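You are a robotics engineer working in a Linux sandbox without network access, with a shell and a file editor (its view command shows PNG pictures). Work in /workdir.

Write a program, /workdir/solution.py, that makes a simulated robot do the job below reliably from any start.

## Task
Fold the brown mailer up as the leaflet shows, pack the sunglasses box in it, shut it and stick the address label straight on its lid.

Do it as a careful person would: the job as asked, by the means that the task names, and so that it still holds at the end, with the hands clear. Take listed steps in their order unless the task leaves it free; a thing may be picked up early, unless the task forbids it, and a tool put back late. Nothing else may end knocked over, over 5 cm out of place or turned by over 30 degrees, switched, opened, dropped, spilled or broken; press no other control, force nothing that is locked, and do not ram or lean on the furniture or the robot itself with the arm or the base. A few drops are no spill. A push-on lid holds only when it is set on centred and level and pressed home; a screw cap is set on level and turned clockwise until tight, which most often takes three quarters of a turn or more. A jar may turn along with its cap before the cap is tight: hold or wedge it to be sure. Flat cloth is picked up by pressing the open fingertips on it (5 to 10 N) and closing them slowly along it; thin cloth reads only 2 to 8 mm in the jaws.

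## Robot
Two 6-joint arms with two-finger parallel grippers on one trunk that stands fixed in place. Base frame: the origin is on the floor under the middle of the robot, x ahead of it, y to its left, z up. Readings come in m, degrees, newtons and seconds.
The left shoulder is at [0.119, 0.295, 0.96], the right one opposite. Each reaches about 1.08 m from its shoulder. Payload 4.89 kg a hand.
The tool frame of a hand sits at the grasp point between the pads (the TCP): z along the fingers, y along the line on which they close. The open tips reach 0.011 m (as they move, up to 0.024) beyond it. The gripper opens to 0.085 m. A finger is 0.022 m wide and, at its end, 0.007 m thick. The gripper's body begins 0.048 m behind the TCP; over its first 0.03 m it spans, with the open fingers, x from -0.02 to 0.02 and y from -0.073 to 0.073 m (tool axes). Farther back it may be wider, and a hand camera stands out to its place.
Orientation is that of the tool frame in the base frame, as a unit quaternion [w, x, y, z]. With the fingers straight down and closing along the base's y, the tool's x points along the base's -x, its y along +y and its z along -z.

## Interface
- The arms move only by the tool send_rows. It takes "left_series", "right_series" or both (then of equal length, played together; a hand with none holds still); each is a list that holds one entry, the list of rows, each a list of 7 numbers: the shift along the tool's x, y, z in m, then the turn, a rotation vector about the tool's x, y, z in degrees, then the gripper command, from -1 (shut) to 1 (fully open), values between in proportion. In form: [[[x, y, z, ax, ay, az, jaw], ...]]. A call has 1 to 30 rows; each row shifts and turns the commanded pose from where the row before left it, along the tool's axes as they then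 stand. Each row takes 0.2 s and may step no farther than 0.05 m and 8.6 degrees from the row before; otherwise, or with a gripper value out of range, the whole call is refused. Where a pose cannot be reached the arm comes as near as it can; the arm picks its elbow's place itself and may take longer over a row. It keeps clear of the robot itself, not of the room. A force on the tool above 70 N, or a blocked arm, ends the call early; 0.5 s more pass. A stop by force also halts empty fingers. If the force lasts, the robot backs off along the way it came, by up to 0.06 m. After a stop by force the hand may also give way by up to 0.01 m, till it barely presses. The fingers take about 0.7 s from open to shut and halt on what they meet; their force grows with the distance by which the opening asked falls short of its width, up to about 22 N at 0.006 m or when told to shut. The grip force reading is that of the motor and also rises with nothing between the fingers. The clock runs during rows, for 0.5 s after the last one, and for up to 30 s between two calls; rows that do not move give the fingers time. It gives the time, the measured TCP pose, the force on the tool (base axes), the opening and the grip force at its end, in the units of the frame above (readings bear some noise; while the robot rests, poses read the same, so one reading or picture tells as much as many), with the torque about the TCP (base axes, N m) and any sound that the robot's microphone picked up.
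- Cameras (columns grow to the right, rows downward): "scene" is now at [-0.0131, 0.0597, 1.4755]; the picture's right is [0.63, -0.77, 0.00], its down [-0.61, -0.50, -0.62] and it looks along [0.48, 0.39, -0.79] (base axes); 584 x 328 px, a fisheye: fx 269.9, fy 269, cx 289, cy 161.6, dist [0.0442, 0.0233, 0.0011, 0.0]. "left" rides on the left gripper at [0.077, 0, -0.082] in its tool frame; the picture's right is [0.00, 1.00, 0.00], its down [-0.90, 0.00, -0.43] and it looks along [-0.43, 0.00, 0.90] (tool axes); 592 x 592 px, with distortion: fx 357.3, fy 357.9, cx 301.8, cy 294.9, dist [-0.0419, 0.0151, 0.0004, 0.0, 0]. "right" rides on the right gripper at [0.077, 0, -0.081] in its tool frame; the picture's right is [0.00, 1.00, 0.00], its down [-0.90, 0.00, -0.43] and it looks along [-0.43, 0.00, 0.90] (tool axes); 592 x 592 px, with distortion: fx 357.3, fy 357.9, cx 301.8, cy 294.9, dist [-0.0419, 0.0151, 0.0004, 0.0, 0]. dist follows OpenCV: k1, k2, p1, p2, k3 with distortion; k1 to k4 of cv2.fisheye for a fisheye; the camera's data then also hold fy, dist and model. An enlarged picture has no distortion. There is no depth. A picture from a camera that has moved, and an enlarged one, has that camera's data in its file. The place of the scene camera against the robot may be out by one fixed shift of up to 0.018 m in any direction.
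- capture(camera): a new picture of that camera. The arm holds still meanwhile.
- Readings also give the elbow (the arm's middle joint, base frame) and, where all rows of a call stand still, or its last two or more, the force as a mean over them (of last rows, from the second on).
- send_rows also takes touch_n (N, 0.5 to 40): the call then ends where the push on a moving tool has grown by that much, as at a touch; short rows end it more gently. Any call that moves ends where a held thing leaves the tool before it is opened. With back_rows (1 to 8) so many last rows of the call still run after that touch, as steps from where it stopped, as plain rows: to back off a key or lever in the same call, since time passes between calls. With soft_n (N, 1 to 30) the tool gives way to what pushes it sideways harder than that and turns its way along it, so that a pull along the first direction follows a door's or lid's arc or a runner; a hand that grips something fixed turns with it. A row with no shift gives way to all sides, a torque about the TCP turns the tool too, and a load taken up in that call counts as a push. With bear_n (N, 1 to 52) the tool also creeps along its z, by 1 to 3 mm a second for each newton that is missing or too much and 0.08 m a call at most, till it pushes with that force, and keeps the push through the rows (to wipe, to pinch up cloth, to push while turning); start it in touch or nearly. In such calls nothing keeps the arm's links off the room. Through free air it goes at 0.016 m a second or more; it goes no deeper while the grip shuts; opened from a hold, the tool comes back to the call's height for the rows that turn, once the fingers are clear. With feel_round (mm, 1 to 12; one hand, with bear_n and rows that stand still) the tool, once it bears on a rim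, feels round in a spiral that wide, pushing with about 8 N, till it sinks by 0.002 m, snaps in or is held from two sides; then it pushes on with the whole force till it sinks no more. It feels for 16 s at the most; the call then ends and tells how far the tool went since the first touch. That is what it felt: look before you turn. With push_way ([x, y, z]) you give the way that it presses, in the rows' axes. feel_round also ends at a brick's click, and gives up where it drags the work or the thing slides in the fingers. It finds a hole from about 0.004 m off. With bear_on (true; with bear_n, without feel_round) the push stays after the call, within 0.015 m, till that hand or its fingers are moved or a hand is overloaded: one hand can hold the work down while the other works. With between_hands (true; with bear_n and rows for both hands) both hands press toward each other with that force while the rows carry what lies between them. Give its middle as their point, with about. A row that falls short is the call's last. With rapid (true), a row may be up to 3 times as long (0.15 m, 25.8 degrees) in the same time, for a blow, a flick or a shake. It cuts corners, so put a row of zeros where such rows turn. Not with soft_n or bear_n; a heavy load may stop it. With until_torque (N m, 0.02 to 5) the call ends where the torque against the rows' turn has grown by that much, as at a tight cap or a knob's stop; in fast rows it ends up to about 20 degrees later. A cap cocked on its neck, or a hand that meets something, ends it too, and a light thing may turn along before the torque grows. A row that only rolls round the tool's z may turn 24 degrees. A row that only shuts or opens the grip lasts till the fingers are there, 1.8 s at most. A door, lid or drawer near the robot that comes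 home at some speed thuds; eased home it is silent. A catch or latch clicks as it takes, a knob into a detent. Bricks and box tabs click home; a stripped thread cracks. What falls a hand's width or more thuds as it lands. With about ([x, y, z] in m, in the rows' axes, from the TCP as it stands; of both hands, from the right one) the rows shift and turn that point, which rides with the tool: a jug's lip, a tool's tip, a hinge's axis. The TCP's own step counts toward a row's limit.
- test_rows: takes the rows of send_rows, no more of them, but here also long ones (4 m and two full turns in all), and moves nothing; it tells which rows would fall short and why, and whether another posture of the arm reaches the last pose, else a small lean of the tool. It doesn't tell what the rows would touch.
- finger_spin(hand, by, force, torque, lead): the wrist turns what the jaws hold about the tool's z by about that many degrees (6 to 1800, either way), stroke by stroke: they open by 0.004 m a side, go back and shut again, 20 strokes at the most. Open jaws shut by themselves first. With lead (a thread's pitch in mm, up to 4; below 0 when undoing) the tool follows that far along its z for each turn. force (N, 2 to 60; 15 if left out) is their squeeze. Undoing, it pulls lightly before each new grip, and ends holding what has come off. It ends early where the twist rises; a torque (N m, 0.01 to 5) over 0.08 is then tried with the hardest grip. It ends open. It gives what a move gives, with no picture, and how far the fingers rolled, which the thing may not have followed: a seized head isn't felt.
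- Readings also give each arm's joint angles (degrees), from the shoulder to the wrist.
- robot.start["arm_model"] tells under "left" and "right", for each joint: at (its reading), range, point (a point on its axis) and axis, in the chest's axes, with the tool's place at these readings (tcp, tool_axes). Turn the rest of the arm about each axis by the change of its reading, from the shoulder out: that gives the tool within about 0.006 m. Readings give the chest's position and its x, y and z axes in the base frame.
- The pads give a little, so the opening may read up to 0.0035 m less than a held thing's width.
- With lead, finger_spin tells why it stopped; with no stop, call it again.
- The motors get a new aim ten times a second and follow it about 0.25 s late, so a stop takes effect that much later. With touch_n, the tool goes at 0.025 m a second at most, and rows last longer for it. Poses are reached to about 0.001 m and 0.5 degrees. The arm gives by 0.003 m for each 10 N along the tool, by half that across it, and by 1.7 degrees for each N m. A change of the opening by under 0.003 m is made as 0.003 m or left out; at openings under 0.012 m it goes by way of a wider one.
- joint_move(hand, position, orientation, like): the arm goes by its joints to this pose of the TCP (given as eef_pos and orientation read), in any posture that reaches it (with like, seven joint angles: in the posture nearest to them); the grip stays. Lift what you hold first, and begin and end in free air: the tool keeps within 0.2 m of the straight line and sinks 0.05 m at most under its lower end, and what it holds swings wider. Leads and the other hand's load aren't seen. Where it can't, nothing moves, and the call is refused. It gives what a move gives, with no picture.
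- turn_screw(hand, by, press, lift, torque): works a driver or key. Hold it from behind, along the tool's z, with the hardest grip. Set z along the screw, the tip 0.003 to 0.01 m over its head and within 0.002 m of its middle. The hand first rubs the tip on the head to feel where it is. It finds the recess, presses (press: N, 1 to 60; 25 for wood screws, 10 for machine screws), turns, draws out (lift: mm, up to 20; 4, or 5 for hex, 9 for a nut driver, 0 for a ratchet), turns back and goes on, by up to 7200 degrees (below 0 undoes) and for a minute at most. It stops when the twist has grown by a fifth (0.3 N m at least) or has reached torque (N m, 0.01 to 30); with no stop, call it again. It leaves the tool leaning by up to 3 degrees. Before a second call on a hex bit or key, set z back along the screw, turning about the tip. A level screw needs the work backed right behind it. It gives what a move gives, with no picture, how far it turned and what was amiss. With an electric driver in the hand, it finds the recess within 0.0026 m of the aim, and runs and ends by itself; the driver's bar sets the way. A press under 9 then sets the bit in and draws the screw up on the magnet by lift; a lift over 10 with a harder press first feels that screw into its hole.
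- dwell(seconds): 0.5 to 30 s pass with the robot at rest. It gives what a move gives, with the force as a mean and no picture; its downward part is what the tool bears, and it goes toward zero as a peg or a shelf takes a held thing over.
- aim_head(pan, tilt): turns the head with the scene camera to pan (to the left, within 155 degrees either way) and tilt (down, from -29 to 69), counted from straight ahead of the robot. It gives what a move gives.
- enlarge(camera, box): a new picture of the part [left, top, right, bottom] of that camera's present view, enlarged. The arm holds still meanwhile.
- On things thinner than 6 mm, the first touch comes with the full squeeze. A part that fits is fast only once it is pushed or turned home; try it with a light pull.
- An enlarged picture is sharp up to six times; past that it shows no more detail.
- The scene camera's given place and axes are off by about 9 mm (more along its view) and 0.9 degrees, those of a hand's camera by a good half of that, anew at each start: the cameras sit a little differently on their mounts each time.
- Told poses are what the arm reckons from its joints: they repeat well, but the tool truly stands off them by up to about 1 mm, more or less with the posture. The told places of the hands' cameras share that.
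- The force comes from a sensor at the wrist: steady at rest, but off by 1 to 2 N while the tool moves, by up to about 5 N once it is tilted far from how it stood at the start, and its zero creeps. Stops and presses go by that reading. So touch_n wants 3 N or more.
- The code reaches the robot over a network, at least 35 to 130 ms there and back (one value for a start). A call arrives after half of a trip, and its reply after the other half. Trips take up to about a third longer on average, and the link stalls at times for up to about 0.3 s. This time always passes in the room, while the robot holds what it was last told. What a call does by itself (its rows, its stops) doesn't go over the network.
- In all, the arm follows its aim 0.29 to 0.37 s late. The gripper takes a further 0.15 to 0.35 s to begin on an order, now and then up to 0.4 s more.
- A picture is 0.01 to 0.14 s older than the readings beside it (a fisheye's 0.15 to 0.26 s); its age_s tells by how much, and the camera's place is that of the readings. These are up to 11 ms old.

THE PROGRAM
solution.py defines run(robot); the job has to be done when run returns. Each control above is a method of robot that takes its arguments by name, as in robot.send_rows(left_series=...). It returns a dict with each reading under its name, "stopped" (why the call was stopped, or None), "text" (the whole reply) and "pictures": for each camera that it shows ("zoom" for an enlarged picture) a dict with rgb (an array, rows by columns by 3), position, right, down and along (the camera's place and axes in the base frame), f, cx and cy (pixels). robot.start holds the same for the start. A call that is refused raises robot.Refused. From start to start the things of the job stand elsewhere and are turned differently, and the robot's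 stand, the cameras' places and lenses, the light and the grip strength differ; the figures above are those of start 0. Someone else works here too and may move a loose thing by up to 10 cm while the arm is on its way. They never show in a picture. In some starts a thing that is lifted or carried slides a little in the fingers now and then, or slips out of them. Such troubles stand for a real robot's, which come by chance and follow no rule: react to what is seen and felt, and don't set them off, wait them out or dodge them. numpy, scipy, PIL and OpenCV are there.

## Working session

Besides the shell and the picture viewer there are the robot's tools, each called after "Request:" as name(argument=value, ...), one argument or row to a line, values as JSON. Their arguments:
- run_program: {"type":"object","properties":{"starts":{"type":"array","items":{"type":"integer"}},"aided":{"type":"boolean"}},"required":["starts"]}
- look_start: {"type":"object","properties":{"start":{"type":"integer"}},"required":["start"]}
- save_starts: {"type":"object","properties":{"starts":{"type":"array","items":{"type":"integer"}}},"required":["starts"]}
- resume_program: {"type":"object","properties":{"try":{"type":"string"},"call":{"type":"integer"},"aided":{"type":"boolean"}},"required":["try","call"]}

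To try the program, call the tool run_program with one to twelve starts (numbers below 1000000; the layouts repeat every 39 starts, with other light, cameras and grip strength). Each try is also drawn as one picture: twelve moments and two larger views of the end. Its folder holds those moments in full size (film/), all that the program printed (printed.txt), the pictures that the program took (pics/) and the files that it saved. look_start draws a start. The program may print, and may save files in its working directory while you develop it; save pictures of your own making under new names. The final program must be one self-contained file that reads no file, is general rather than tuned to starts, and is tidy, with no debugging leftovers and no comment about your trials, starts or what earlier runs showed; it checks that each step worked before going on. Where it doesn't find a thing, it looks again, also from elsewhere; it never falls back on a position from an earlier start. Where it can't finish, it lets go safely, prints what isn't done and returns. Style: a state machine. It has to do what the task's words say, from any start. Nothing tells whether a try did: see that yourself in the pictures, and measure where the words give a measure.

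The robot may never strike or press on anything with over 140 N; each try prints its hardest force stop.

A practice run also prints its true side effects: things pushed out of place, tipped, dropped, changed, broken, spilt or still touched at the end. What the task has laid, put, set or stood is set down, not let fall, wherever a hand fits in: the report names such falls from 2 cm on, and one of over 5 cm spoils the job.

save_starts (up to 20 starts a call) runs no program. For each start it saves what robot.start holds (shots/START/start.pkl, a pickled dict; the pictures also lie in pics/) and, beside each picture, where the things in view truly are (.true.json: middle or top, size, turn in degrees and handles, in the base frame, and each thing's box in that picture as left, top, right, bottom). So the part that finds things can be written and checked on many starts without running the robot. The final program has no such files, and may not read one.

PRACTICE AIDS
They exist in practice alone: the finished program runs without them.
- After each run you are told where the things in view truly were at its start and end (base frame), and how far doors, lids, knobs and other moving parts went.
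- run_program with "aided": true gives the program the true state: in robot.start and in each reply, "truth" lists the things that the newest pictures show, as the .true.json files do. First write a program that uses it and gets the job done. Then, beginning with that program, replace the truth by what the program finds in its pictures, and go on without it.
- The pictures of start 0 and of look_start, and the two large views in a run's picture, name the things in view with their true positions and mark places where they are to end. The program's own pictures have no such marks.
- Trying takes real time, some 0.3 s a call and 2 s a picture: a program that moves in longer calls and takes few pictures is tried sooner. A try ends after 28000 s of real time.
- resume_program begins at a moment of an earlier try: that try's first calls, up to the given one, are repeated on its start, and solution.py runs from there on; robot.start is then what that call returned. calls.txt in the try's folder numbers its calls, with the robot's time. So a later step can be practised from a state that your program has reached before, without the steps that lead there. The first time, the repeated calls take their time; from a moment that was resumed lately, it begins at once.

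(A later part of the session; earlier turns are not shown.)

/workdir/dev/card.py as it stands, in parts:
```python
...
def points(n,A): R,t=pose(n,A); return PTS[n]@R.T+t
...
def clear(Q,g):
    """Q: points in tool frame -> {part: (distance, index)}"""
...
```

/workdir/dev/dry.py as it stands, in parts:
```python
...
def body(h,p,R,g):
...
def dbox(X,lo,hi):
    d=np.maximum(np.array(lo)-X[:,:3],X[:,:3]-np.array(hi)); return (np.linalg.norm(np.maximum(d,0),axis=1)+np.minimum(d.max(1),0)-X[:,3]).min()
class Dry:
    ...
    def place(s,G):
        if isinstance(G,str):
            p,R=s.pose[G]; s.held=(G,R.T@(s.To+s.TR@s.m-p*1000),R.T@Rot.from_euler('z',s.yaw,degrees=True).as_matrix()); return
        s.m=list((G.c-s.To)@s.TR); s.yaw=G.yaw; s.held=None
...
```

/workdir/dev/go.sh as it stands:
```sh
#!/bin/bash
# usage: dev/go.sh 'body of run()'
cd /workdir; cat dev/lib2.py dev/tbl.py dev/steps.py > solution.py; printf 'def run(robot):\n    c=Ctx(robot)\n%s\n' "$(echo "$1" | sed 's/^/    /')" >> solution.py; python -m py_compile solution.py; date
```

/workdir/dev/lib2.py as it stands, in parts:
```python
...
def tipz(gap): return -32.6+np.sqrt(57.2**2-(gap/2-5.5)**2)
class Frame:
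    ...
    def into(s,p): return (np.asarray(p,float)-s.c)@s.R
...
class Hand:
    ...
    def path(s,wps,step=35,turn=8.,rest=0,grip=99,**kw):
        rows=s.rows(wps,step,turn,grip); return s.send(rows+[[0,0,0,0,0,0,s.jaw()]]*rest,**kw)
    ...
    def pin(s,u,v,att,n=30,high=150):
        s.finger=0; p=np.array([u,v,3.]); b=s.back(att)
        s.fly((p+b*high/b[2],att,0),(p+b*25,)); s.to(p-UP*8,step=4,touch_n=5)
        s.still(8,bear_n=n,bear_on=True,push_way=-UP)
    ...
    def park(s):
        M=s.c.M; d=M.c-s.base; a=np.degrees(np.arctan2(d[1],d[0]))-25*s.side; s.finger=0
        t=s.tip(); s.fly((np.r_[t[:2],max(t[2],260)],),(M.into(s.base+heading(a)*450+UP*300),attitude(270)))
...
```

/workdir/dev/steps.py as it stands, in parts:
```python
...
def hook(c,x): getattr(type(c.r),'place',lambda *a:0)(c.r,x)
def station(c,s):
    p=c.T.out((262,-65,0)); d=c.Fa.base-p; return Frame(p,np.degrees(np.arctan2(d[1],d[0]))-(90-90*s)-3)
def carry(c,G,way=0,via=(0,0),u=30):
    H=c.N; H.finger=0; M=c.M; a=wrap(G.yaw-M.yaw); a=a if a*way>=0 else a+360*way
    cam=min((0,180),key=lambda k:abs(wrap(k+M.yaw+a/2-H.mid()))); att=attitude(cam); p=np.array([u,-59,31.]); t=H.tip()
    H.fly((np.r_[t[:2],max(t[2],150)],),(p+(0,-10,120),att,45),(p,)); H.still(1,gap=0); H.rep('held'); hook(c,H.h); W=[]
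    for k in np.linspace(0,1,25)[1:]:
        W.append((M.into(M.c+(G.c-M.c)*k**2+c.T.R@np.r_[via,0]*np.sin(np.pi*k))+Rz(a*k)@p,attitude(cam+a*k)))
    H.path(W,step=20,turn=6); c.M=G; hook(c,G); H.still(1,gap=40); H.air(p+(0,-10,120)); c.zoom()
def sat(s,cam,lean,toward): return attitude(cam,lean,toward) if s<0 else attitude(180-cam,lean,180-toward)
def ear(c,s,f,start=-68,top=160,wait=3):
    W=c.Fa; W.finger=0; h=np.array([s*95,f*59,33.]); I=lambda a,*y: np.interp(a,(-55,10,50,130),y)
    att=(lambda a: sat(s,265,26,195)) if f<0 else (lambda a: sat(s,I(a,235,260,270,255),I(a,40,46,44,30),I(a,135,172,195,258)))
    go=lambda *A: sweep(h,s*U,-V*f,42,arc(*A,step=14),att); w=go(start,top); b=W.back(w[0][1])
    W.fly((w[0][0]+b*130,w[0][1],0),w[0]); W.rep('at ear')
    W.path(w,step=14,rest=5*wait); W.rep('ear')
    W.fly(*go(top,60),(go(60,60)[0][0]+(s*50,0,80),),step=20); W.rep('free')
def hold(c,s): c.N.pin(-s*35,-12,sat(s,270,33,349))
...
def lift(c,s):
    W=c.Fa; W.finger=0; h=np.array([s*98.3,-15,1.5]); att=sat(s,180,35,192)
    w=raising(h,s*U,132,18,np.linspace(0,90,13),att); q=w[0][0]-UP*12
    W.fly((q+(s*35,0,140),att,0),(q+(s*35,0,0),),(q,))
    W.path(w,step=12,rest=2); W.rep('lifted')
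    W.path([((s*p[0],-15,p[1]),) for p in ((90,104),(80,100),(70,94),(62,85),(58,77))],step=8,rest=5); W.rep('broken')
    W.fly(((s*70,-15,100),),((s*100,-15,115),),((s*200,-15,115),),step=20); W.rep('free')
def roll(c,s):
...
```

```bash
cd /workdir && cat dev/dry.py dev/card.py dev/opt.py dev/tbl.py dev/mont.py dev/cam.py; cat runs/029_start2/log.txt; ls runs/029_start2 runs/029_start2/film
```

```text
"""offline dry run: python dev/dry.py '<body>' [layouts]  -> worst reach / clearances per call"""
import sys,os,re,pickle,numpy as np
sys.path.insert(0,'/workdir/dev'); from kin import Arm; import card
from scipy.spatial.transform import Rotation as Rot
from scipy.spatial.distance import cdist
os.chdir('/tmp')
tb=pickle.load(open('/workdir/dev/tb.pkl','rb'))
def tipz(g): return -32.6+np.sqrt(57.2**2-(g/2-5.5)**2)
def box(x,y,b,n=3):
    return np.array([(i,j,-k) for i in np.linspace(*x,n) for j in np.linspace(*y,n) for k in np.linspace(*b,n)])
FIX=np.vstack([box((-58,-30),(-20,20),(83,125)),box((65,100),(-14,14),(83,120)),box((20,65),(-12,12),(100,120)),box((-21,21),(-44,44),(48,100),4)]+[[(38*np.cos(a),38*np.sin(a),-b) for a in np.arange(0,6.28,.5) for b in (100,120,140)]])
def grip(g):
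    t=tipz(g); P=[FIX]; k=g/85
    for b,y,x in ((-t,g/2+7,11),(-t+7,g/2+13.5,11),(-t+37,g/2+20,11),(25+10*k,30+48*k,15),(45,48+30*k,18),(65,66+12*k,18),(80+15*k,55+23*k,21)):
        P.append([(i*x,j*y,-b) for i in(-1,0,1) for j in(-1,1)])
    P.append([(i*11,j*g/2,t-d) for i in(-1,1) for j in(-1,1) for d in(0,18,37)])
    return np.vstack(P)
def seg(a,b,r,n=6): return np.c_[np.linspace(a,b,n),np.full(n,r)]
def body(h,p,R,g):
    p=p*1000; z=R[:,2]; W=p-242*z; sg=1 if h=='left' else -1; S0=np.array([60,420*sg,960.]); D=W-S0
    a=np.arctan2(D[1],D[0])+sg*np.arcsin(min(1,133/np.hypot(*D[:2]))); rad=np.array([np.cos(a),np.sin(a),0]); lat=-sg*np.array([-np.sin(a),np.cos(a),0])
    d=np.cross(lat,z)*sg; sw=np.linalg.norm(d); d=-d/sw; W1=W+99.7*d; x,y=(W1-S0)@rad,(W1-S0)[2]; L=np.hypot(x,y)
    Lc=np.clip(L,40,816.9); el=180-np.degrees(np.arccos((425**2+392**2-Lc**2)/2/425/392)); sh=np.arctan2(y,x)+np.arccos((425**2+Lc**2-392**2)/2/425/Lc)
    E=S0+425*(rad*np.cos(sh)+np.array([0,0,np.sin(sh)]))+6*lat; F=W1-127*lat
    roll=np.degrees(np.arctan2(np.cross(d,R[:,0])@z,d@R[:,0])); G=p+grip(g)@R.T
    C=np.vstack([seg(S0+138*lat,E+131*lat,60,10),seg(E+150*lat,E-10*lat,60,4),seg(E,F,42,12),seg(F-20*lat,W1,42),seg(W1+20*d,W,42),seg(W-20*z,W+100*z,42),seg(S0-[0,0,100],S0+[0,0,10],62,3)])
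    return np.vstack([np.c_[G,np.zeros(len(G))],C]),len(G),dict(reach=817-L,elbow=164-el,shoulder=95+90-np.degrees(sh),roll=175-abs(roll),wrist=np.degrees(np.arcsin(min(sw,1))))
def dbox(X,lo,hi):
    d=np.maximum(np.array(lo)-X[:,:3],X[:,:3]-np.array(hi)); return (np.linalg.norm(np.maximum(d,0),axis=1)+np.minimum(d.max(1),0)-X[:,3]).min()
class Dry:
    class Refused(Exception): pass
    def __init__(s,n):
        s.start=dict(pickle.load(open(f'/workdir/shots/{n}/start.pkl','rb'))); o,y=tb[n]; a=np.radians(y)
        s.TR=Rot.from_euler('z',a).as_matrix(); s.To=np.array([o[0]*1000,o[1]*1000,740]); s.arm={h:Arm(h) for h in('left','right')}
        s.q={h:np.array(s.start[h+'_joint angles'])[[0,1,3,4,5,6]] for h in s.arm}; s.g={h:85. for h in s.arm}
        s.pose={h:s.arm[h].fk(s.q[h])[:2] for h in s.arm}; s.n=0; s.score=(99,''); s.m=[277,-132,0]; s.yaw=y; s.out=[]; s.t=0; s.lid=False
        s.B={h:body(h,*s.pose[h],85) for h in s.arm}; s.start=s.reply()
    def reply(s,stopped=None):
        c=(s.To+s.TR@s.m)/1000; r=dict(stopped=stopped,text='',time=s.t,truth=[dict(name='brown mailer',centre=c,yaw=s.yaw)])
        r['pictures']={'scene':dict(position=np.array([0,0,1.5]),right=[0,-1,0],down=[-1,0,0],along=[0,0,-1],dist=[0,0],cx=0,cy=0,f=100,rgb=np.zeros((300,500,3)))}
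        for h,(p,R) in s.pose.items():
            x,y,z,w=Rot.from_matrix(R).as_quat(); r.update({h+'_eef_pos':p,h+'_orientation':[w,x,y,z],h+'_gripper_width':s.g[h]/1000,h+'_ft_force':[0,0,0],h+'_ft_torque':[0,0,0]})
        return r
    held=None
    def place(s,G):
        if isinstance(G,str):
            p,R=s.pose[G]; s.held=(G,R.T@(s.To+s.TR@s.m-p*1000),R.T@Rot.from_euler('z',s.yaw,degrees=True).as_matrix()); return
        s.m=list((G.c-s.To)@s.TR); s.yaw=G.yaw; s.held=None
    A=None; skip=()
    def set(s,skip='',**A):
        s.A={**(s.A or {}),**A}; P=[(n,card.points(n,s.A)) for n in card.PAN if n not in skip.split() and not(n=='base' or n[1:] in('ow','wt','iw') and not s.A.get(n[0]+'ow'))]
        s.cp=np.vstack([p for n,p in P]); s.cn=sum([[n]*len(p) for n,p in P],[])
    def capture(s,**k): s.n+=1; return s.reply()
    enlarge=dwell=aim_head=capture
    def send_rows(s,**kw):
        s.n+=1; worst={}; stop=None
        def note(k,v,lim):
            s.score=min(s.score,(v-lim,k))
            if v<lim: worst[k]=min(v,worst.get(k,1e9))
        hs=[h for h in s.arm if h+'_series' in kw]
        for i in range(len(kw[hs[0]+'_series'][0])):
            s.t+=.2
            for h in hs:
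                r=kw[h+'_series'][0][i]; p,R=s.pose[h]; assert np.linalg.norm(r[:3])<=.05 and np.linalg.norm(r[3:6])<=8.6,(s.n,r)
                p,R=p+R@r[:3],R@Rot.from_rotvec(r[3:6],degrees=True).as_matrix(); s.g[h]=(r[6]+1)*42.5; s.pose[h]=p,R
                s.B[h]=X,k,J=body(h,p,R,s.g[h])
                for nm,lim in(('reach',8),('elbow',3),('shoulder',4),('roll',5),('wrist',15)): note(nm,J[nm],lim)
                Y=s.B['left' if h=='right' else 'right'][0]
                note('arms',(cdist(X[:,:3],Y[:,:3])-X[:,3:]-Y[:,3]).min(),35)
                note('slab',dbox(np.vstack([X[:k],X[k+14:-3]]),(-200,-520,0),(170,520,800)),40)
                note('self',(cdist(X[:k,:3],X[k:k+26,:3])-X[k:k+26,3]).min(),25)
                T=np.c_[(X[:,:3]-s.To)@s.TR,X[:,3]]
                for nm,lo,hi,lim in (('table',(-500,-162,-40),(730,420,0),-1),('board',(-500,-135,0),(30,200,12),5),('parts',(-400,-100,0),(10,200,55),10),('temples',(-200,120,0),(10,190,145),15),('label',(480,10,0),(720,260,78),10),('teal',(520,-155,0),(730,110,36),4),('wall',(728,-2000,-700),(900,900,2000),20)): note(nm,dbox(T,lo,hi),lim)
                T2=T.copy(); T2[:,1]-=.33*np.clip(T[:,2],0,215); note('leaflet',dbox(T2,(130,290,0),(480,330,215)),15)
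                if s.held and s.held[0]==h:
                    s.m=list((p*1000+R@s.held[1]-s.To)@s.TR); Q=R@s.held[2]; s.yaw=np.degrees(np.arctan2(Q[1,0],Q[0,0]))
                    if s.A is not None:
                        Pw=np.vstack([card.poly(n,s.A) for n in card.PAN])@Q.T+s.To+s.TR@s.m; Tc=np.c_[(Pw-s.To)@s.TR,np.zeros(len(Pw))]
                        for nm,lo,hi in (('board',(-500,-135,0),(30,200,12)),('label',(480,10,0),(720,260,78)),('teal',(500,-155,0),(730,110,36)),('leaflet',(130,290,0),(480,330,215))): note('card-'+nm,dbox(Tc,lo,hi),10)
                        note('card-other',(cdist(Pw,Y[:,:3])-Y[:,3]).min(),30)
                if s.A is not None:
                    c=s.To+s.TR@s.m; Mr=Rot.from_euler('z',s.yaw,degrees=True).as_matrix(); Pw=s.cp@Mr.T+c
                    for part,(dd,j) in card.clear((Pw-p*1000)@R,s.g[h]).items(): note(part+'/'+s.cn[j],dd,2 if part in('pad','back') else 7)
                    D=cdist(Pw[::3],X[k:,:3])-X[k:,3]; note('arm/card',D.min(),15)
                if 'touch_n' in kw and T[:k,2].min()<3.5: stop='touch'
            if stop: break
        s.t+=.6
        if worst:
            f=sys._getframe(1)
            while f.f_code.co_name in('send','path','fly','air','to','still','pin','draw','park'): f=f.f_back
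            s.out.append(('%s:%d'%(f.f_code.co_name,f.f_lineno-s.line0)+hs[0][0],worst))
        return s.reply(stop)
if __name__=='__main__':
    lib=''.join(open('/workdir/dev/'+f).read() for f in('lib2.py','tbl.py')); src=lib+open('/workdir/dev/steps.py').read(); Dry.line0=lib.count('\n')
    res={}
    for n in map(int,sys.argv[2:] or (2,31,8,4,22,35,11,17)):
        g={}; exec(src,g); g['d']=d=Dry(n); g['c']=g['Ctx'](d); g['c'].L.park(); g['c'].R.park(); d.out=[]; g['c'].T=g['Frame'](d.To,d.yaw); exec(sys.argv[1],g)
        for k,w in d.out:
            for a,v in w.items(): e=res.setdefault(k,{}).setdefault(a,{}); e[n]=min(v,e.get(n,1e9))
    print('calls',d.n,'time %.0f'%d.t)
    for k,w in res.items(): print(k,'; '.join('%s %.0f(%s)'%(a,min(e.values()),','.join(map(str,sorted(e,key=e.get)[:3]))+'+'*(len(e)>3)) for a,e in w.items()))
import numpy as np, cv2
from scipy.spatial.transform import Rotation as Rot
def mir(P): return P+[(-u,v) for u,v in P[::-1]]
def mirv(P): return P+[(u,-v) for u,v in P[::-1]]
PAN={'base':(None,None,None,mir([(98.3,-59),(98.3,59)])),
 'fw':('base',(0,-59),(-1,0),mir([(0,-111),(8,-114),(11,-122),(95,-122),(95,-59)])),
 'bw':('base',(0,59),(1,0),mir([(95,59),(95,121.7)])),
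 'lid':('bw',(0,121.7),(1,0),mir([(87.3,121.7),(87.3,236.6)])),
 'tuck':('lid',(0,236.6),(1,0),mir([(83,236.6),(83,276),(77,290),(63,296)]))}
for k,s in(('l',-1),('r',1)):
    m=lambda P:[(s*u,v) for u,v in P]
    for n,f in(('f',-1),('b',1)): PAN[k+n+'e']=(n+'w',(s*95,0),(0,-s),m([(u,f*v) for u,v in[(95,62.5),(150,62.5),(150,105),(123,119.5),(95,119.5)]]))
    PAN[k+'ow']=('base',(s*98.3,0),(0,-s),m(mirv([(98.3,60.5),(161.3,60.5)])))
    PAN[k+'wt']=(k+'ow',(s*161.3,0),(0,-s),m(mirv([(161.3,56),(168.3,56)])))
    PAN[k+'iw']=(k+'wt',(s*168.3,0),(0,-s),m(mirv([(168.3,55),(230.5,53.5)])))
    PAN[k+'wing']=('lid',(s*87.3,0),(0,-s),m([(87.3,125),(90,125),(115,135),(130,153),(142,175),(142,215),(90,232),(87.3,232)]))
def pose(n,A):
    par,p,ax,_=PAN[n]
    if par is None: return np.eye(3),np.zeros(3)
    R,t=pose(par,A); p=np.array([*p,1.5]); r=Rot.from_rotvec(np.array([*ax,0.])*A.get(n,0),degrees=True).as_matrix()
    return R@r,t+R@(p-r@p)
def poly(n,A):
    R,t=pose(n,A); P=np.array(PAN[n][3],float); return np.c_[P,np.full(len(P),1.5)]@R.T+t
def _pts(P):
    P=np.array(P,np.float32); E=np.vstack([np.linspace(a,b,int(np.hypot(*(b-a))/5)+2) for a,b in zip(P,np.roll(P,-1,0))])
    G=[(x,y) for x in np.arange(P[:,0].min(),P[:,0].max(),9) for y in np.arange(P[:,1].min(),P[:,1].max(),9) if cv2.pointPolygonTest(P,(float(x),float(y)),False)>0]
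    Q=np.vstack([E,np.reshape(G,(-1,2))]); return np.c_[Q,np.full(len(Q),1.5)]
PTS={n:_pts(v[3]) for n,v in PAN.items()}
def points(n,A): R,t=pose(n,A); return PTS[n]@R.T+t
def parts(g):
    t=-32.6+np.sqrt(57.2**2-(g/2-5.5)**2); k=g/85; h=g/2
    B=[('pad',(-11,h,-t),(11,h+7,-t+37.5)),('back',(-7.3,h+7,-t+6),(7.3,h+13.5,-t+38)),('body',(-21,-44,62),(21,44,100)),('body',(-20,-20,48),(20,20,70)),
       ('block',(-58,-20,83),(-30,20,125)),('cam',(65,-14,83),(100,14,120)),('cam',(20,-12,100),(65,12,120))]
    b0=-t+37.5; bs=np.linspace(b0,80+15*k,9)
    for a,b in zip(bs,bs[1:]):
        m=(a+b)/2; y=np.interp(m,(b0,25+10*k,45,65,80+15*k),(h+20,30+48*k,48+30*k,66+12*k,55+23*k)); yi=np.interp(m,(b0,50),(h,5)); x=np.interp(m,(15,35,70),(15,18,20))
        B.append(('link',(-x,yi,a),(x,y,b)))
    return B
def clear(Q,g):
    """Q: points in tool frame -> {part: (distance, index)}"""
    X=np.c_[Q[:,0],abs(Q[:,1]),-Q[:,2]]; out={}
    def note(n,d):
        D=np.linalg.norm(np.maximum(d,0),axis=1)+np.minimum(d.max(1),0); i=D.argmin(); out[n]=min(out.get(n,(1e9,0)),(D[i]-1.5,i))
    for n,lo,hi in parts(g): note(n,np.maximum(np.array(lo)-X,X-np.array(hi)))
    note('wrist',np.c_[np.hypot(X[:,0],X[:,1])-np.where(X[:,2]>140,42,38),np.maximum(95-X[:,2],X[:,2]-290)])
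    return out
import sys,os; sys.path.insert(0,'/workdir/dev'); os.chdir('/tmp'); import card
exec(open('/workdir/dev/lib2.py').read())
from scipy.optimize import differential_evolution as de
def cloud(A,names=None): 
    P=[(n,card.points(n,A)) for n in (names or card.PAN)]; return np.vstack([p for n,p in P]),np.array(sum([[n]*len(p) for n,p in P],[]))
def clr(tip,att,cl,g=0,touch=(),finger=0):
    R=axes(att); p=tip-R@np.array([0,finger*g/2,tipz(g)]); P,N=cl; t=np.isin(N,touch)
    a=[(d+(8 if k in('pad','back') else 0),k+'/'+N[~t][i]) for k,(d,i) in card.clear((P[~t]-p)@R,g).items()]
    if t.any(): a+=[(d+6,k+'/'+N[t][i]) for k,(d,i) in card.clear((P[t]-p)@R,g).items() if k not in('pad','back')]
    return min(a)
TB=[([0.529, -0.215], [613, 93], -90.0), ([0.677, -0.15], [663, 143], -90.0), ([0.706, -0.21], [663, 143], -90.0), ([0.616, 0.289], [474, 535], -45.0), ([0.728, 0.382], [403, 605], -45.0), ([0.644, 0.346], [474, 535], -45.0), ([0.731, 0.36], [509, 570], -45.0)]
import sys,glob,cv2,numpy as np
d=sorted(glob.glob('/workdir/runs/*/'))[-1] if len(sys.argv)<2 or sys.argv[1]=='-' else sys.argv[1]+'/'
pat=sys.argv[2] if len(sys.argv)>2 else '*zoom'
fs=sorted(glob.glob(d+'pics/'+pat+'.png')); sl=eval(sys.argv[3]) if len(sys.argv)>3 else slice(None)
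fs=[fs[i] for i in sl] if isinstance(sl,(list,tuple)) else fs[sl]
n=len(fs); k=min(n,4 if n>6 else 3); S=1200//max(k,2); im=np.zeros((-(-n//k)*S,k*S,3),np.uint8)
for i,f in enumerate(fs):
    a=cv2.imread(f); z=S/max(a.shape[:2]); a=cv2.resize(a,None,fx=z,fy=z,interpolation=cv2.INTER_AREA); cv2.putText(a,f.split('/')[-1][:-4],(4,14),0,.5,(0,255,255),1)
    im[i//k*S:i//k*S+a.shape[0],i%k*S:i%k*S+a.shape[1]]=a[:S,:S]
cv2.imwrite('/tmp/m.png',im); print(n,'pictures')
import numpy as np, cv2, json, pickle
from PIL import Image
def project(pic, P):
    P=np.asarray(P,float); d=P-np.array(pic['position'])
    x=d@np.array(pic['right']); y=d@np.array(pic['down']); z=d@np.array(pic['along'])
    f=pic['f']; fy=pic.get('fy',f); m=pic.get('model'); k=pic.get('dist')
    if m=='fisheye':
        r=np.hypot(x,y)+1e-12; th=np.arctan2(r,z); t2=th*th
        td=th*(1+k[0]*t2+k[1]*t2**2+k[2]*t2**3+k[3]*t2**4); a=x/r*td; b=y/r*td
        bad=th>1.45
    else:
        bad=z<1e-3; z=np.maximum(z,1e-3); a=x/z; b=y/z
        if k is not None:
            r2=a*a+b*b; bad=bad|(r2>2.2); s=1+k[0]*r2+k[1]*r2**2+k[4]*r2**3
            a,b=a*s+2*k[2]*a*b+k[3]*(r2+2*a*a), b*s+k[2]*(r2+2*b*b)+2*k[3]*a*b
    uv=np.stack([pic['cx']+f*a, pic['cy']+fy*b],-1)
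    uv[bad]=-1e4
    return uv
def load(path):
    pic=json.load(open(path[:-4]+'.json')); pic['rgb']=np.array(Image.open(path).convert('RGB')); return pic
def rect(pic, c, ex, ey, w, h, res):
    # picture of plane: columns along ex, rows along -ey
    us=(np.arange(int(w/res))+.5)*res-w/2; vs=h/2-(np.arange(int(h/res))+.5)*res
    U,V=np.meshgrid(us,vs)
    P=np.array(c)+U[...,None]*np.array(ex)+V[...,None]*np.array(ey)
    uv=project(pic,P).astype(np.float32)
    return cv2.remap(pic['rgb'],uv[...,0],uv[...,1],cv2.INTER_LINEAR)
2 start l [-189.6  -11.9   35.4] [-2.7  1.4 -0.8] g55 bw=87 fw=92 lbe=90 lfe=88 liw=1 llidwing=10 low=48 lwt=32 rbe=-39 rfe=-34
3 over l [-100.3  -11.7   48.2] [-0.5  0.9  1.8] g56 bw=87 fw=91 lbe=90 lfe=90 liw=43 llidwing=10 low=90 lwt=71 rbe=-39 rfe=-34
4 down l [-100.4  -11.1   35.2] [0.3 0.5 1.1] g47 bw=87 fw=91 lbe=90 lfe=90 liw=46 llidwing=10 low=90 lwt=84 rbe=-39 rfe=-34
5 down l [-100.7  -11.2   25.7] [ 0.4 -0.2  1. ] g38 bw=87 fw=91 lbe=90 lfe=90 liw=46 llidwing=10 low=89 lwt=98 rbe=-39 rfe=-34
6 down l [-100.5  -11.4   22. ] [ 0.6 -0.3  1. ] g30 bw=87 fw=91 lbe=90 lfe=90 liw=56 llidwing=10 low=89 lwt=98 rbe=-39 rfe=-34
7 down l [-99.9 -11.1  22. ] [ 0.8  1.6 -0.1] g24 bw=87 fw=91 lbe=90 lfe=90 liw=62 llidwing=10 low=89 lwt=98 rbe=-39 rfe=-34
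8 down l [-100.2  -11.7   23.4] [3.7 0.3 0.1] g20 bw=87 fw=91 lbe=90 lfe=90 liw=81 llidwing=10 low=89 lwt=85 rbe=-39 rfe=-34
9 down l [-100.1  -11.7   24.7] [2.6 0.7 2.1] g13 bw=87 fw=91 lbe=90 lfe=90 liw=104 llidwing=10 low=90 lwt=71 rbe=-39 rfe=-34
10 pinched l [-96.  -11.8  24.9] [-4.2  1.9  2.9] g9 bw=87 fw=91 lbe=90 lfe=90 liw=110 llidwing=10 low=90 lwt=70 rbe=-39 rfe=-34
11 pushed l [-96.  -11.8  24.8] [-8.8 -0.  16.8] g10 bw=87 fw=91 lbe=90 lfe=90 liw=110 llidwing=10 low=90 lwt=70 rbe=-39 rfe=-34
12 open l [-95.5 -11.7  25.4] [-0.1  0.6 -0.5] g28 bw=87 fw=91 lbe=90 lfe=90 liw=103 llidwing=10 low=90 lwt=76 rbe=-39 rfe=-34
14 zoom bw=87 fw=91 lbe=90 lfe=90 liw=103 llidwing=10 low=90 lwt=76 rbe=-39 rfe=-34
ROLL 14
  ! 16 ['heard: click, click']
16 touch l [-93.5 -11.5  68. ] [ 0.  -0.1  1. ] g0 bw=88 fw=91 lbe=90 lfe=90 liw=98 llidwing=10 low=90 lwt=81 rbe=-39 rfe=-34
17 press l [-93.4 -11.5  67.5] [-0.4 -1.2  9.5] g0 bw=88 fw=91 lbe=90 lfe=90 liw=98 llidwing=10 low=90 lwt=81 rbe=-39 rfe=-34
18 press l [-92.4 -11.9  66.4] [-2.1 -3.9 20.4] g0 bw=88 fw=91 lbe=90 lfe=90 liw=91 llidwing=10 low=90 lwt=90 rbe=-39 rfe=-34
19 press l [-92.3 -11.9  65.9] [-4.9 -6.3 33.4] g0 bw=88 fw=91 lbe=90 lfe=90 liw=86 llidwing=10 low=90 lwt=94 rbe=-39 rfe=-34
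21 zoom bw=88 fw=91 liw=86 llidwing=10 low=90 lwt=93 rbe=-39 rfe=-34 tuck=1
  moved [-2.2  0.4] 0.0
24 zoom bw=88 fw=91 llidwing=10 lwt=93 rbe=-39 rfe=-34 tuck=1
runs/029_start2:
calls.txt
film
film.png
log.txt
pics
printed.txt
solution.py

runs/029_start2/film:
00_252s.png
01_270s.png
02_284s.png
03_284s.png
04_303s.png
05_320s.png
06_337s.png
07_337s.png
08_356s.png
09_356s.png
10_376s.png
11_384s.png
```

View /workdir/start0/pics/000_scene.png

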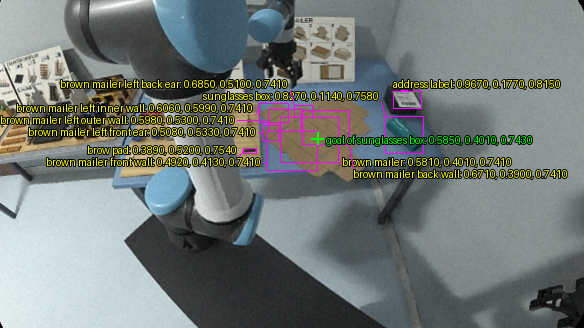

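View /workdir/runs/029_start2/film.png

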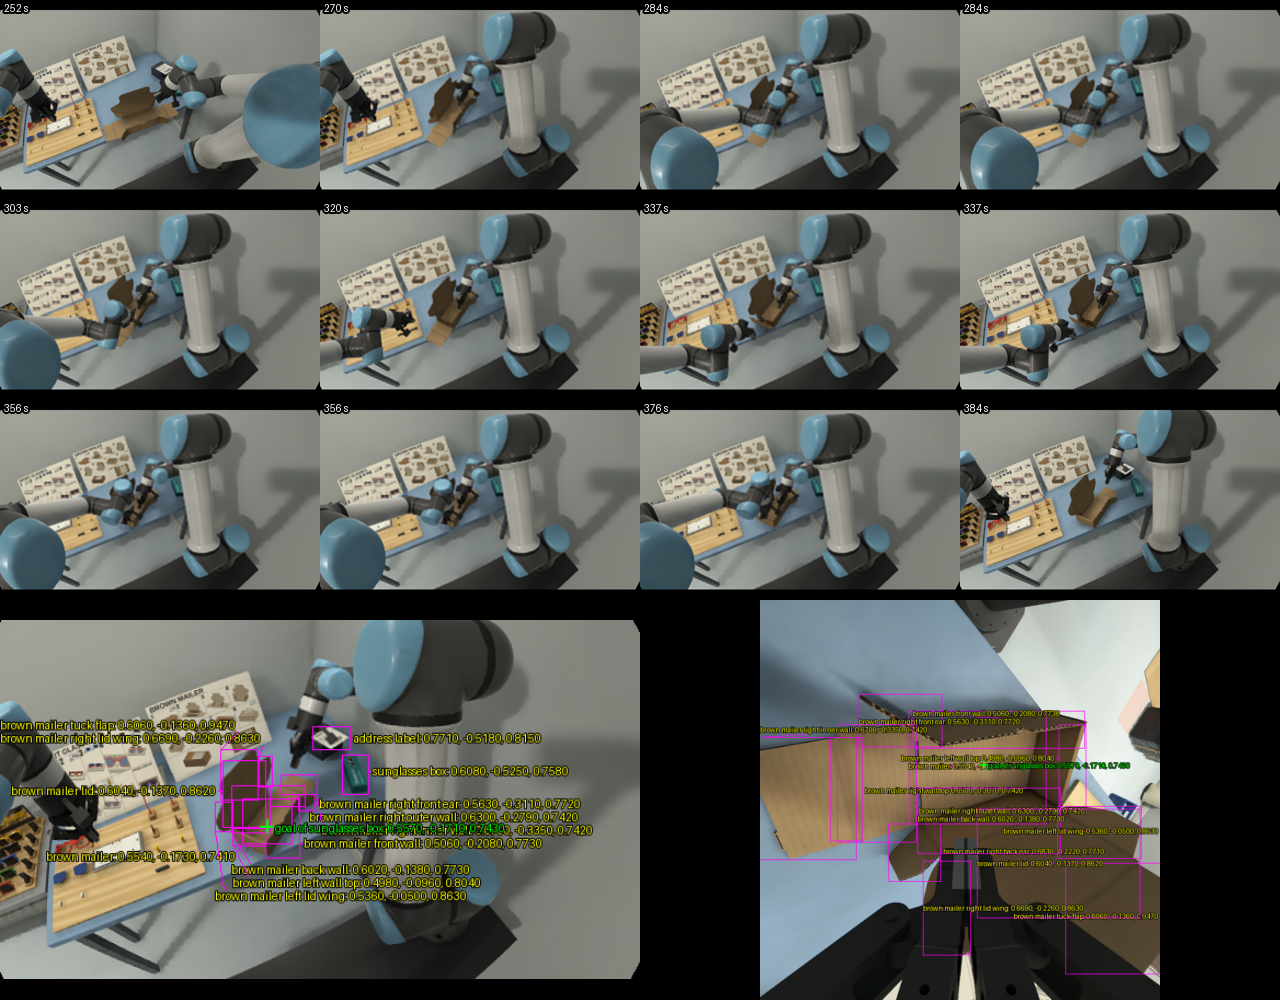

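```bash
cd /workdir && python dev/mont.py runs/029_start2 && tail -5 runs/029_start2/calls.txt && cat runs/028_start2/log.txt | cut -c1-170
```

```text
3 pictures
143 377.3 s send_rows
144 377.4 s enlarge
145 381.9 s send_rows
146 384.1 s send_rows
147 384.2 s enlarge
3 held r [ 30.  -59.8  30.5] [-0.1 -0.9 -0.2] g3 bw=96 fw=90 lfe=-34 lid=1 rbe=-42 rfe=-34 tuck=1
  moved [-0.8  0.6] 0.35747303605268144
7 zoom bw=95 fw=89 lbe=-42 lfe=-34 lid=1 rbe=-42 rfe=-34 tuck=1
HELD 10
11 at ear l [-98.6 102.8  33.1] [-1.2  1.9 -0.9] g0 bw=95 fw=89 lbe=-42 lid=1 rbe=-42 rfe=-34
13 ear l [-59.8  33.6  33.3] [-1.9  0.3 -0.6] g0 bw=85 fw=89 lbe=158 lfe=-34 lid=1 rbe=-42 rfe=-34
14 free l [-177.5   29.5  113.4] [-1.2  1.2 -1.2] g0 bw=84 fw=89 lbe=90 lid=1 rbe=-42 rfe=-34
15 at ear l [-101.1 -102.8   32.8] [-1.5  0.8 -0.1] g0 bw=84 fw=89 lbe=90 lfe=-34 lid=1 rbe=-42 rfe=-34
17 ear l [-60.  -31.2  33. ] [-1.4  2.  -0.2] g0 bw=84 fw=84 lbe=90 lfe=154 lid=1 rbe=-42 rfe=-34
18 free l [-176.8  -28.5  112.6] [-0.4  1.  -0.1] g0 bw=84 fw=83 lfe=88 lid=1 rbe=-42 rfe=-34
20 front l [-78.4 -66.6  48.2] [-1.2 -2.6 -1.2] g0 bw=84 fw=92 lbe=90 lfe=88 lid=1 rbe=-42 rfe=-34
22 back l [-130.2   50.4  150.4] [-1.   3.3 -0.4] g0 bw=92 fw=92 lbe=90 lfe=88 llidwing=10 lid=7 rbe=-42 rfe=-34
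23 free l [-210.    90.   150.1] [-1.1  1.6 -0.5] g0 bw=92 fw=92 lbe=90 lfe=88 llidwing=1 lid=1 rbe=-42 rfe=-34
  moved [2.6 1.8] -1.0
24 zoom bw=92 fw=92 lbe=90 lfe=88 llidwing=1 lid=1 rbe=-42 rfe=-34
EARS 24
26 lifted l [-108.8  -14.3  115.6] [-2.2  0.9 -0.7] g0 bw=88 fw=92 lbe=90 lfe=89 liw=5 llidwing=11 low=80 lwt=6 rbe=-39 rfe=-34
27 broken l [-57.4 -14.2  78.8] [-2.5  1.8  3.4] g0 bw=88 fw=92 lbe=90 lfe=90 liw=11 llidwing=11 low=90 lwt=64 rbe=-39 rfe=-34
28 free l [-199.9  -15.2  115.4] [-0.8  1.3 -1.5] g0 bw=87 fw=92 lfe=88 liw=1 llidwing=10 lwt=32 rbe=-39 rfe=-34
LIFT 28
29 start l [-189.5  -11.6   35.1] [-3.   2.  -0.8] g50 bw=87 fw=92 lbe=90 lfe=88 liw=1 llidwing=10 low=48 lwt=32 rbe=-39 rfe=-34
30 over l [-100.6  -11.9   48.1] [ 0.4 -0.2  2.8] g36 bw=87 fw=91 lbe=90 lfe=90 liw=38 llidwing=10 low=88 lwt=97 rbe=-39 rfe=-34
31 down l [-94.8 -11.3  40.9] [15.5 -0.3  8.1] g17 bw=87 fw=91 lbe=89 lfe=90 liw=63 llidwing=10 low=89 lwt=98 rbe=-39 rfe=-34
32 pinched l [-88.8 -11.3  41.1] [15.3 -0.2  8.1] g17 bw=87 fw=91 lbe=89 lfe=90 liw=65 llidwing=10 low=89 lwt=96 rbe=-39 rfe=-34
33 open l [-88.3 -11.4  42.1] [0.7 1.1 1.7] g28 bw=87 fw=91 lbe=89 lfe=90 liw=56 llidwing=10 low=89 lwt=92 rbe=-39 rfe=-34
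  moved [ 3. -1.] 0.0
35 zoom bw=87 fw=91 lbe=89 lfe=88 liw=36 llidwing=10 low=50 lwt=56 rbe=-39 rfe=-34
ROLL 35
37 touch l [-94.2 -11.9  67.2] [-0.2  1.   0. ] g0 bw=87 fw=91 lbe=90 lfe=88 liw=47 llidwing=10 low=28 lwt=79 rbe=-39 rfe=-34
38 press l [-93.5 -12.   66.6] [-2.9 -2.3 10.3] g0 bw=87 fw=91 lbe=93 lfe=90 liw=47 llidwing=10 low=29 lwt=79 rbe=-39 rfe=-34
39 press l [-92.8 -12.   66.4] [-3.1 -1.2 17.9] g0 bw=87 fw=91 lbe=97 lfe=97 liw=47 llidwing=10 low=29 lwt=79 rbe=-39 rfe=-34
40 press l [-91.9 -11.8  66. ] [-4.7 -6.1 32.8] g0 bw=87 fw=91 lbe=103 lfe=108 liw=48 llidwing=10 low=30 lwt=79 rbe=-39 rfe=-34
43 zoom bw=87 fw=91 lfe=88 liw=36 llidwing=10 rbe=-39 rfe=-34 tuck=1
46 zoom bw=87 fw=91 lfe=88 llidwing=10 rbe=-39 rfe=-34 tuck=1
```

```bash
cd /workdir && cat > dev/pinopt.py <<'E'
import sys; sys.path.insert(0,'/workdir/dev')
from dry import *
from scipy.optimize import differential_evolution as de
lib=''.join(open('/workdir/dev/'+f).read() for f in('lib2.py','tbl.py')); src=lib+open('/workdir/dev/steps.py').read(); Dry.line0=lib.count('\n')
import dry
def prep(n,second,body_):
    g={}; exec(src,g); d=Dry(n); c=g['Ctx'](d); c.L.park(); c.R.park(); c.T=g['Frame'](d.To,d.yaw); s=c.N.side if second else -c.N.side
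    c.M=g['station'](c,s); d.place(c.M); rec=[]; ob=dry.body
    def b(h,*a):
        r=ob(h,*a)
        if h==c.Fa.h: rec.append(r[0])
        return r
    dry.body=b; g.update(c=c,s=s,d=d); exec(body_,g); dry.body=ob
    X=np.vstack(rec[::2]); k=np.round(X/[12,12,12,5]).astype(int); X=X[np.unique(k,axis=0,return_index=True)[1]]
    return g,c,s,X
from scipy.spatial import cKDTree
if __name__=='__main__':
  second=int(sys.argv[1])
  for fam in((2,31,8,4),(22,35,11,17)):
    L=[]
    for n in fam:
        g,c,s,X=prep(n,second,'ear(c,s,1); ear(c,s,-1); lift(c,s); roll(c,s)')
        o='l' if s>0 else 'r'; A=dict(bw=90,fw=90)
        if second: A.update({o+k:90 for k in('ow','wt','iw','fe','be')})
        P=np.vstack([card.points(k,{**A,**e}) for k in card.PAN if k!='base' for e in({},dict(bw=96,fw=96,lid=2))])
        L.append((g,c,s,[(r,cKDTree(X[X[:,3]==r,:3])) for r in np.unique(X[:,3])],P))
    def f(x,show=False):
        out=[]
        for i,(g,c,s,T,P) in enumerate(L):
            att=g['sat'](s,*x[2:]); R=g['axes'](att); p=np.array([-s*x[0],x[1],3])-R[:,2]*tipz(0)
            if i==0: out.append(min((d+18,k) for k,(d,j) in card.clear((P-p)@R,0).items()))
            Y,k,J=body(c.N.h,c.M.out(p)/1000,c.M.R@R,0)
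            out.append((min((t.query(Y[:,:3])[0]-Y[:,3]-r).min() for r,t in T),'arms'))
            out.append((min(J['roll'],J['elbow'],J['shoulder'],J['wrist'])+20,'joints'))
            W=np.c_[c.T.into(Y[:,:3]),Y[:,3]]; out.append((dbox(W,(728,-2000,-700),(900,900,2000))+10,'wall'))
        return sorted(out)[:5] if show else -min(out)[0]
    for seed in(0,1):
        r=de(f,[(-20,70),(-45,45),(90,450),(0,40),(180,540)],seed=seed,popsize=10,maxiter=35,polish=False); print(fam[0],np.round(r.x),[(round(a),b) for a,b in f(r.x,True)],flush=True)
E
time python dev/pinopt.py 1
```

```text
2 [ 39. -10. 316.  14. 340.] [(16, 'link'), (16, 'arms'), (16, 'arms'), (16, 'arms'), (16, 'arms')]
2 [ 63. -10. 320.   3. 334.] [(16, 'link'), (16, 'arms'), (18, 'arms'), (18, 'arms'), (18, 'arms')]
22 [-20.  44. 168.   8. 535.] [(-65, 'arms'), (-63, 'arms'), (-26, 'arms'), (-26, 'arms'), (-16, 'wrist')]
22 [-18.  44. 365.   6. 188.] [(-66, 'arms'), (-64, 'arms'), (-23, 'arms'), (-23, 'arms'), (-21, 'wrist')]
real	1m6.782s
user	1m6.468s
sys	0m0.149s
```

```bash
cd /workdir && sed -i 's/^def station(c,s):/def station(c,s,off=0):/; s/-(90-90\*s)-3)/-(90-90*s)-3+off)/' dev/steps.py && for off in 0 15 30; do echo "== $off"; python dev/dry.py "s=c.N.side; c.M=station(c,s,$off); d.place(c.M); c.N.pin(-s*50,-10,sat(s,316,10,340)); ear(c,s,1); ear(c,s,-1); lift(c,s); roll(c,s)" 22 35 11 17; done; grep -n "" dev/steps.py | sed -n '58,84p' | cut -c1-60
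```

```text
== 0
calls 29 time 94
<module>:-123l roll -4(17,35,11+)
ear:71r arms -89(22,17,35+)
ear:72r arms -10(22,17,11+)
ear:73r arms 19(22,17,11+)
roll:90r arms 21(22,35,11+)
roll:92r arms 21(17,11,22+)
roll:95r arms 26(17,11,22+)
== 15
calls 29 time 94
<module>:-123l roll -1(17,22,11)
ear:71r arms -20(17,22,11)
ear:72r arms 19(22,11,17+); reach 4(17)
ear:73r arms 19(22,11,17+); reach 4(17)
roll:90r arms 21(35,22,11+); reach 3(17)
roll:92r arms 21(22,17,35+); reach 5(17)
roll:95r reach -0(17)
== 30
calls 28 time 93
ear:72r arms 19(35,17,11+); reach -33(17,11)
ear:73r arms 19(35,17,11+); reach -33(17,11)
ear:71r wall 19(17,22)
lift:83r wall 15(17,22)
roll:90r arms 21(17,35,22+); reach -16(17,11)
roll:92r arms 21(35,17,11+); reach -14(17,11)
roll:95r reach -22(17,11)
roll:93r reach 5(17)
roll:94r reach -3(17)
58:    p=c.T.out((262,-65,0)); d=c.Fa.base-p; return Frame(p
59:def carry(c,G,way=0,via=(0,0),u=30):
60:    H=c.N; H.finger=0; M=c.M; a=wrap(G.yaw-M.yaw); a=a if
61:    cam=min((0,180),key=lambda k:abs(wrap(k+M.yaw+a/2-H.m
62:    H.fly((np.r_[t[:2],max(t[2],150)],),(p+(0,-10,120),at
63:    for k in np.linspace(0,1,25)[1:]:
64:        W.append((M.into(M.c+(G.c-M.c)*k**2+c.T.R@np.r_[v
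65:    H.path(W,step=20,turn=6); c.M=G; hook(c,G); H.still(1
66:def sat(s,cam,lean,toward): return attitude(cam,lean,towa
67:def ear(c,s,f,start=-68,top=160,wait=3):
68:    W=c.Fa; W.finger=0; h=np.array([s*95,f*59,33.]); I=la
69:    att=(lambda a: sat(s,265,26,195)) if f<0 else (lambda
70:    go=lambda *A: sweep(h,s*U,-V*f,42,arc(*A,step=14),att
71:    W.fly((w[0][0]+b*130,w[0][1],0),w[0]); W.rep('at ear'
72:    W.path(w,step=14,rest=5*wait); W.rep('ear')
73:    W.fly(*go(top,60),(go(60,60)[0][0]+(s*50,0,80),),step
74:def hold(c,s): c.N.pin(-s*35,-12,sat(s,270,33,349))
75:def nudge(c,s):
76:    W=c.Fa; W.finger=0; a=sat(s,265,26,205); b=sat(s,250,
77:    W.fly(((s*140,-95,110),a,0),((s*78,-95,48),)); W.path
78:    W.fly(((s*78,-95,48),),((s*150,-80,110),),((s*200,0,1
79:    W.fly(((s*130,90,150),),((s*210,90,150),)); W.rep('fr
80:def lift(c,s):
81:    W=c.Fa; W.finger=0; h=np.array([s*98.3,-15,1.5]); att
82:    w=raising(h,s*U,132,18,np.linspace(0,90,13),att); q=w
83:    W.fly((q+(s*35,0,140),att,0),(q+(s*35,0,0),),(q,))
84:    W.path(w,step=12,rest=2); W.rep('lifted')
```

```bash
cd /workdir && python - <<'E'
s=open('dev/steps.py').read()
s=s.replace("def hold(c,s): c.N.pin(-s*35,-12,sat(s,270,33,349))","def hold(c,s): c.N.pin(-s*35,-12,sat(s,270,33,349)) if s!=c.N.side else c.N.pin(-s*45,-10,sat(s,316,10,340))")
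open('dev/steps.py','w').write(s)
E
python dev/dry.py "s=c.N.side; c.M=station(c,-s); d.place(c.M); o='r' if s<0 else 'l'; d.set(bw=90,fw=90,**{o+k:90 for k in('ow','wt','iw','fe','be')}); carry(c,station(c,s),way=s,via=(-15*s,0)); side(c,s)" 2 31 8 4
```

```text
calls 39 time 112
carry:62r pad/fw -2(4,31,8+); link/fw 0(2,4,31+)
carry:65r card-label 9(2,4); pad/fw -2(4,31,2+); link/fw 0(2,31,4+); card-board -4(8,4,2+); arm/card 15(31,2,8+)
hold:74r link/lwt -5(8,4,31+); arm/card -3(31,2,8+); link/liw -3(4,2,31+); body/lwt 6(8,2,4+); roll 3(4)
ear:72l link/rwing 6(2,31,8+); arms 15(2,31,4+); link/fw 7(2,8,4+); slab 38(31)
ear:73l arms 15(2,31,4+); link/fw 7(2,8,4+)
roll:90l arms 17(8,31,2+)
roll:92l arms 17(2,4,31+)
roll:94l arms 32(4,2,31+)
side:100r link/liw -3(4,2,31+); arm/card 9(31,2,8+); roll 3(4)
ear:71l arms 16(4)
```

```bash
cd /workdir && python - <<'E'
s=open('dev/steps.py').read()
s=s.replace("np.r_[via,0]*np.sin(np.pi*k)","np.r_[via,0]*np.sin(np.pi*k**2)")
open('dev/steps.py','w').write(s)
s=open('dev/pinopt.py').read()
s=s.replace("            out.append((min((t.query","            if i in(0,1): out.append(((cdist(c.M.out(P[::7]),Y[k:,:3])-Y[k:,3]).min()+5,'arm/card'))\n            out.append((min((t.query")
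s=s.replace("for fam in((2,31,8,4),(22,35,11,17))","for fam in((2,31,8,4),)").replace("(0,40),(180,540)","(0,30),(180,540)").replace("(0,1):\n        r=de","(0,1,2):\n        r=de").replace("(90,450)","(200,450)")
open('dev/pinopt.py','w').write(s)
E
time python dev/pinopt.py 1
```

```text
2 [ 41.   3. 325.  22. 325.] [(14, 'arm/card'), (15, 'link'), (15, 'arms'), (15, 'arm/card'), (21, 'arms')]
2 [ 42.   7. 323.  22. 324.] [(14, 'link'), (14, 'arm/card'), (15, 'arm/card'), (15, 'arms'), (22, 'arms')]
2 [ 44.   3. 328.  22. 323.] [(14, 'link'), (15, 'arms'), (15, 'arm/card'), (15, 'arm/card'), (21, 'arms')]
real	1m19.027s
user	1m17.469s
sys	0m0.238s
```

```bash
cd /workdir && sed -i 's/c.N.pin(-s\*45,-10,sat(s,316,10,340))/c.N.pin(-s*42,4,sat(s,325,22,325))/' dev/steps.py && python dev/dry.py "s=c.N.side; c.M=station(c,-s); d.place(c.M); o='r' if s<0 else 'l'; d.set(bw=90,fw=90,**{o+k:90 for k in('ow','wt','iw','fe','be')}); carry(c,station(c,s),way=1,via=(30,0)); side(c,s)" 2 31 8 4; dev/go.sh "c.T=Frame((613,93),-90); s=1
carry(c,station(c,s),way=1,via=(30,0)); log('CARRIED',c.n); side(c,s)"
```

```text
calls 39 time 112
carry:62r pad/fw -2(4,31,8+); link/fw 0(2,4,31+)
carry:65r card-label 8(2,4); pad/fw -2(4,31,2+); link/fw 0(2,31,4+); arm/card 15(4,2,31+)
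hold:74r link/lwt -5(8,4,2+); link/liw -2(2,8,31+); body/lwt 2(31,2,8+); link/low -5(31,2,8+); body/liw -1(2,8,4+)
ear:72l link/rwing 6(2,31,8+); arms 25(8,31,2+); link/fw 7(2,8,4+); slab 38(31)
ear:73l arms 25(8,31,2+); link/fw 7(2,8,4+)
roll:90l arms 23(8,2,31+)
roll:92l arms 23(8,2,31+)
side:100r link/lwt -4(2,8,4+)
ear:71l arms 15(4)
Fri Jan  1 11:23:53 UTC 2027
```

```bash
cd /workdir && for p in "33,4,sat(s,325,20,322)" "30,4,sat(s,330,21,322)"; do sed -i -E "s/c.N.pin\(-s\*[0-9]+,4,sat\(s,[0-9,]+\)\)/c.N.pin(-s*$p)/" dev/steps.py; grep "def hold" dev/steps.py; python dev/dry.py "s=c.N.side; c.M=station(c,s); d.place(c.M); o='r' if s<0 else 'l'; d.set(bw=90,fw=90,**{o+k:90 for k in('ow','wt','iw','fe','be')}); side(c,s)" 2 31 4; done
```

```text
def hold(c,s): c.N.pin(-s*35,-12,sat(s,270,33,349)) if s!=c.N.side else c.N.pin(-s*33,4,sat(s,325,20,322))
calls 32 time 98
hold:74r pad/tuck -3(4,2,31); link/lwt -2(4,2,31); link/liw -2(2,4,31); link/fw -1(31,2,4); arm/card 13(4,2,31); back/tuck -2(4); link/tuck 3(4)
ear:72l link/rwing 6(2,31,4); arms 13(31,2,4); link/fw 7(2,4,31); slab 38(31)
ear:73l arms 13(31,2,4); link/fw 7(2,4,31)
roll:90l arms 12(31,4,2)
roll:92l arms 11(2,31,4)
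roll:94l arms 35(2,31,4)
side:100r link/fw 3(4,2,31)
ear:71l arms 14(4)
def hold(c,s): c.N.pin(-s*35,-12,sat(s,270,33,349)) if s!=c.N.side else c.N.pin(-s*30,4,sat(s,330,21,322))
calls 32 time 98
hold:74r pad/tuck -2(4,2,31); back/tuck -4(4,31,2); link/fw -2(4,31,2); link/tuck 4(4); arm/card 15(4)
ear:72l link/rwing 6(2,31,4); arms 10(31,2,4); link/fw 7(2,4,31); slab 38(31)
ear:73l arms 10(31,2,4); link/fw 7(2,4,31)
roll:90l arms 13(2,31,4)
roll:92l arms 11(2,4,31)
roll:94l arms 33(2,4,31)
side:100r link/fw 1(2,31,4)
ear:71l arms 13(4)
```

```bash
cd /workdir && python - <<'E'
s=open('dev/pinopt.py').read()
s=s.replace("s=c.N.side if second else -c.N.side","s=c.N.side*int(sys.argv[2])").replace("station'](c,s)","station'](c,s,12 if s==c.N.side==-1 else 0)").replace("for fam in((2,31,8,4),)","for fam in((2,31,8,4),(22,35,11,17))").replace("(0,1,2):\n        r=de","(0,1):\n        r=de")
s=s.replace("(d+18,k)","(d*3+10,k)").replace("(0,30),(180,540)","(0,42),(180,540)").replace("(200,450)","(150,450)")
open('dev/pinopt.py','w').write(s)
E
(python dev/pinopt.py 1 -1 > /tmp/a.txt &  python dev/pinopt.py 0 1 > /tmp/b.txt; wait); echo natural+wall; cat /tmp/a.txt; echo awkward-nowall; cat /tmp/b.txt
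```

```text
natural+wall
2 [ 19.   3. 308.  17. 329.] [(7, 'arms'), (7, 'arms'), (7, 'arms'), (7, 'arms'), (8, 'block')]
2 [ 10.  -7. 309.  17. 342.] [(7, 'arms'), (7, 'arms'), (7, 'arms'), (7, 'arms'), (12, 'link')]
22 [ 21.  29. 269.  40. 274.] [(2, 'arms'), (2, 'arms'), (2, 'arms'), (3, 'arms'), (9, 'body')]
22 [-19.   7. 298.  39. 333.] [(6, 'arms'), (6, 'arms'), (6, 'arms'), (6, 'arms'), (10, 'link')]
awkward-nowall
2 [ 68. -19. 275.  42. 358.] [(33, 'arms'), (35, 'back'), (39, 'arm/card'), (39, 'arm/card'), (58, 'joints')]
2 [ 68. -14. 277.  42. 356.] [(33, 'arms'), (33, 'block'), (37, 'arm/card'), (37, 'arm/card'), (56, 'joints')]
22 [ 70.  45. 212.  42. 443.] [(-8, 'arms'), (-6, 'arms'), (-6, 'link'), (30, 'arms'), (34, 'joints')]
22 [ 69.  43. 226.  42. 433.] [(-9, 'arms'), (-7, 'link'), (-6, 'arms'), (31, 'arms'), (38, 'joints')]
```

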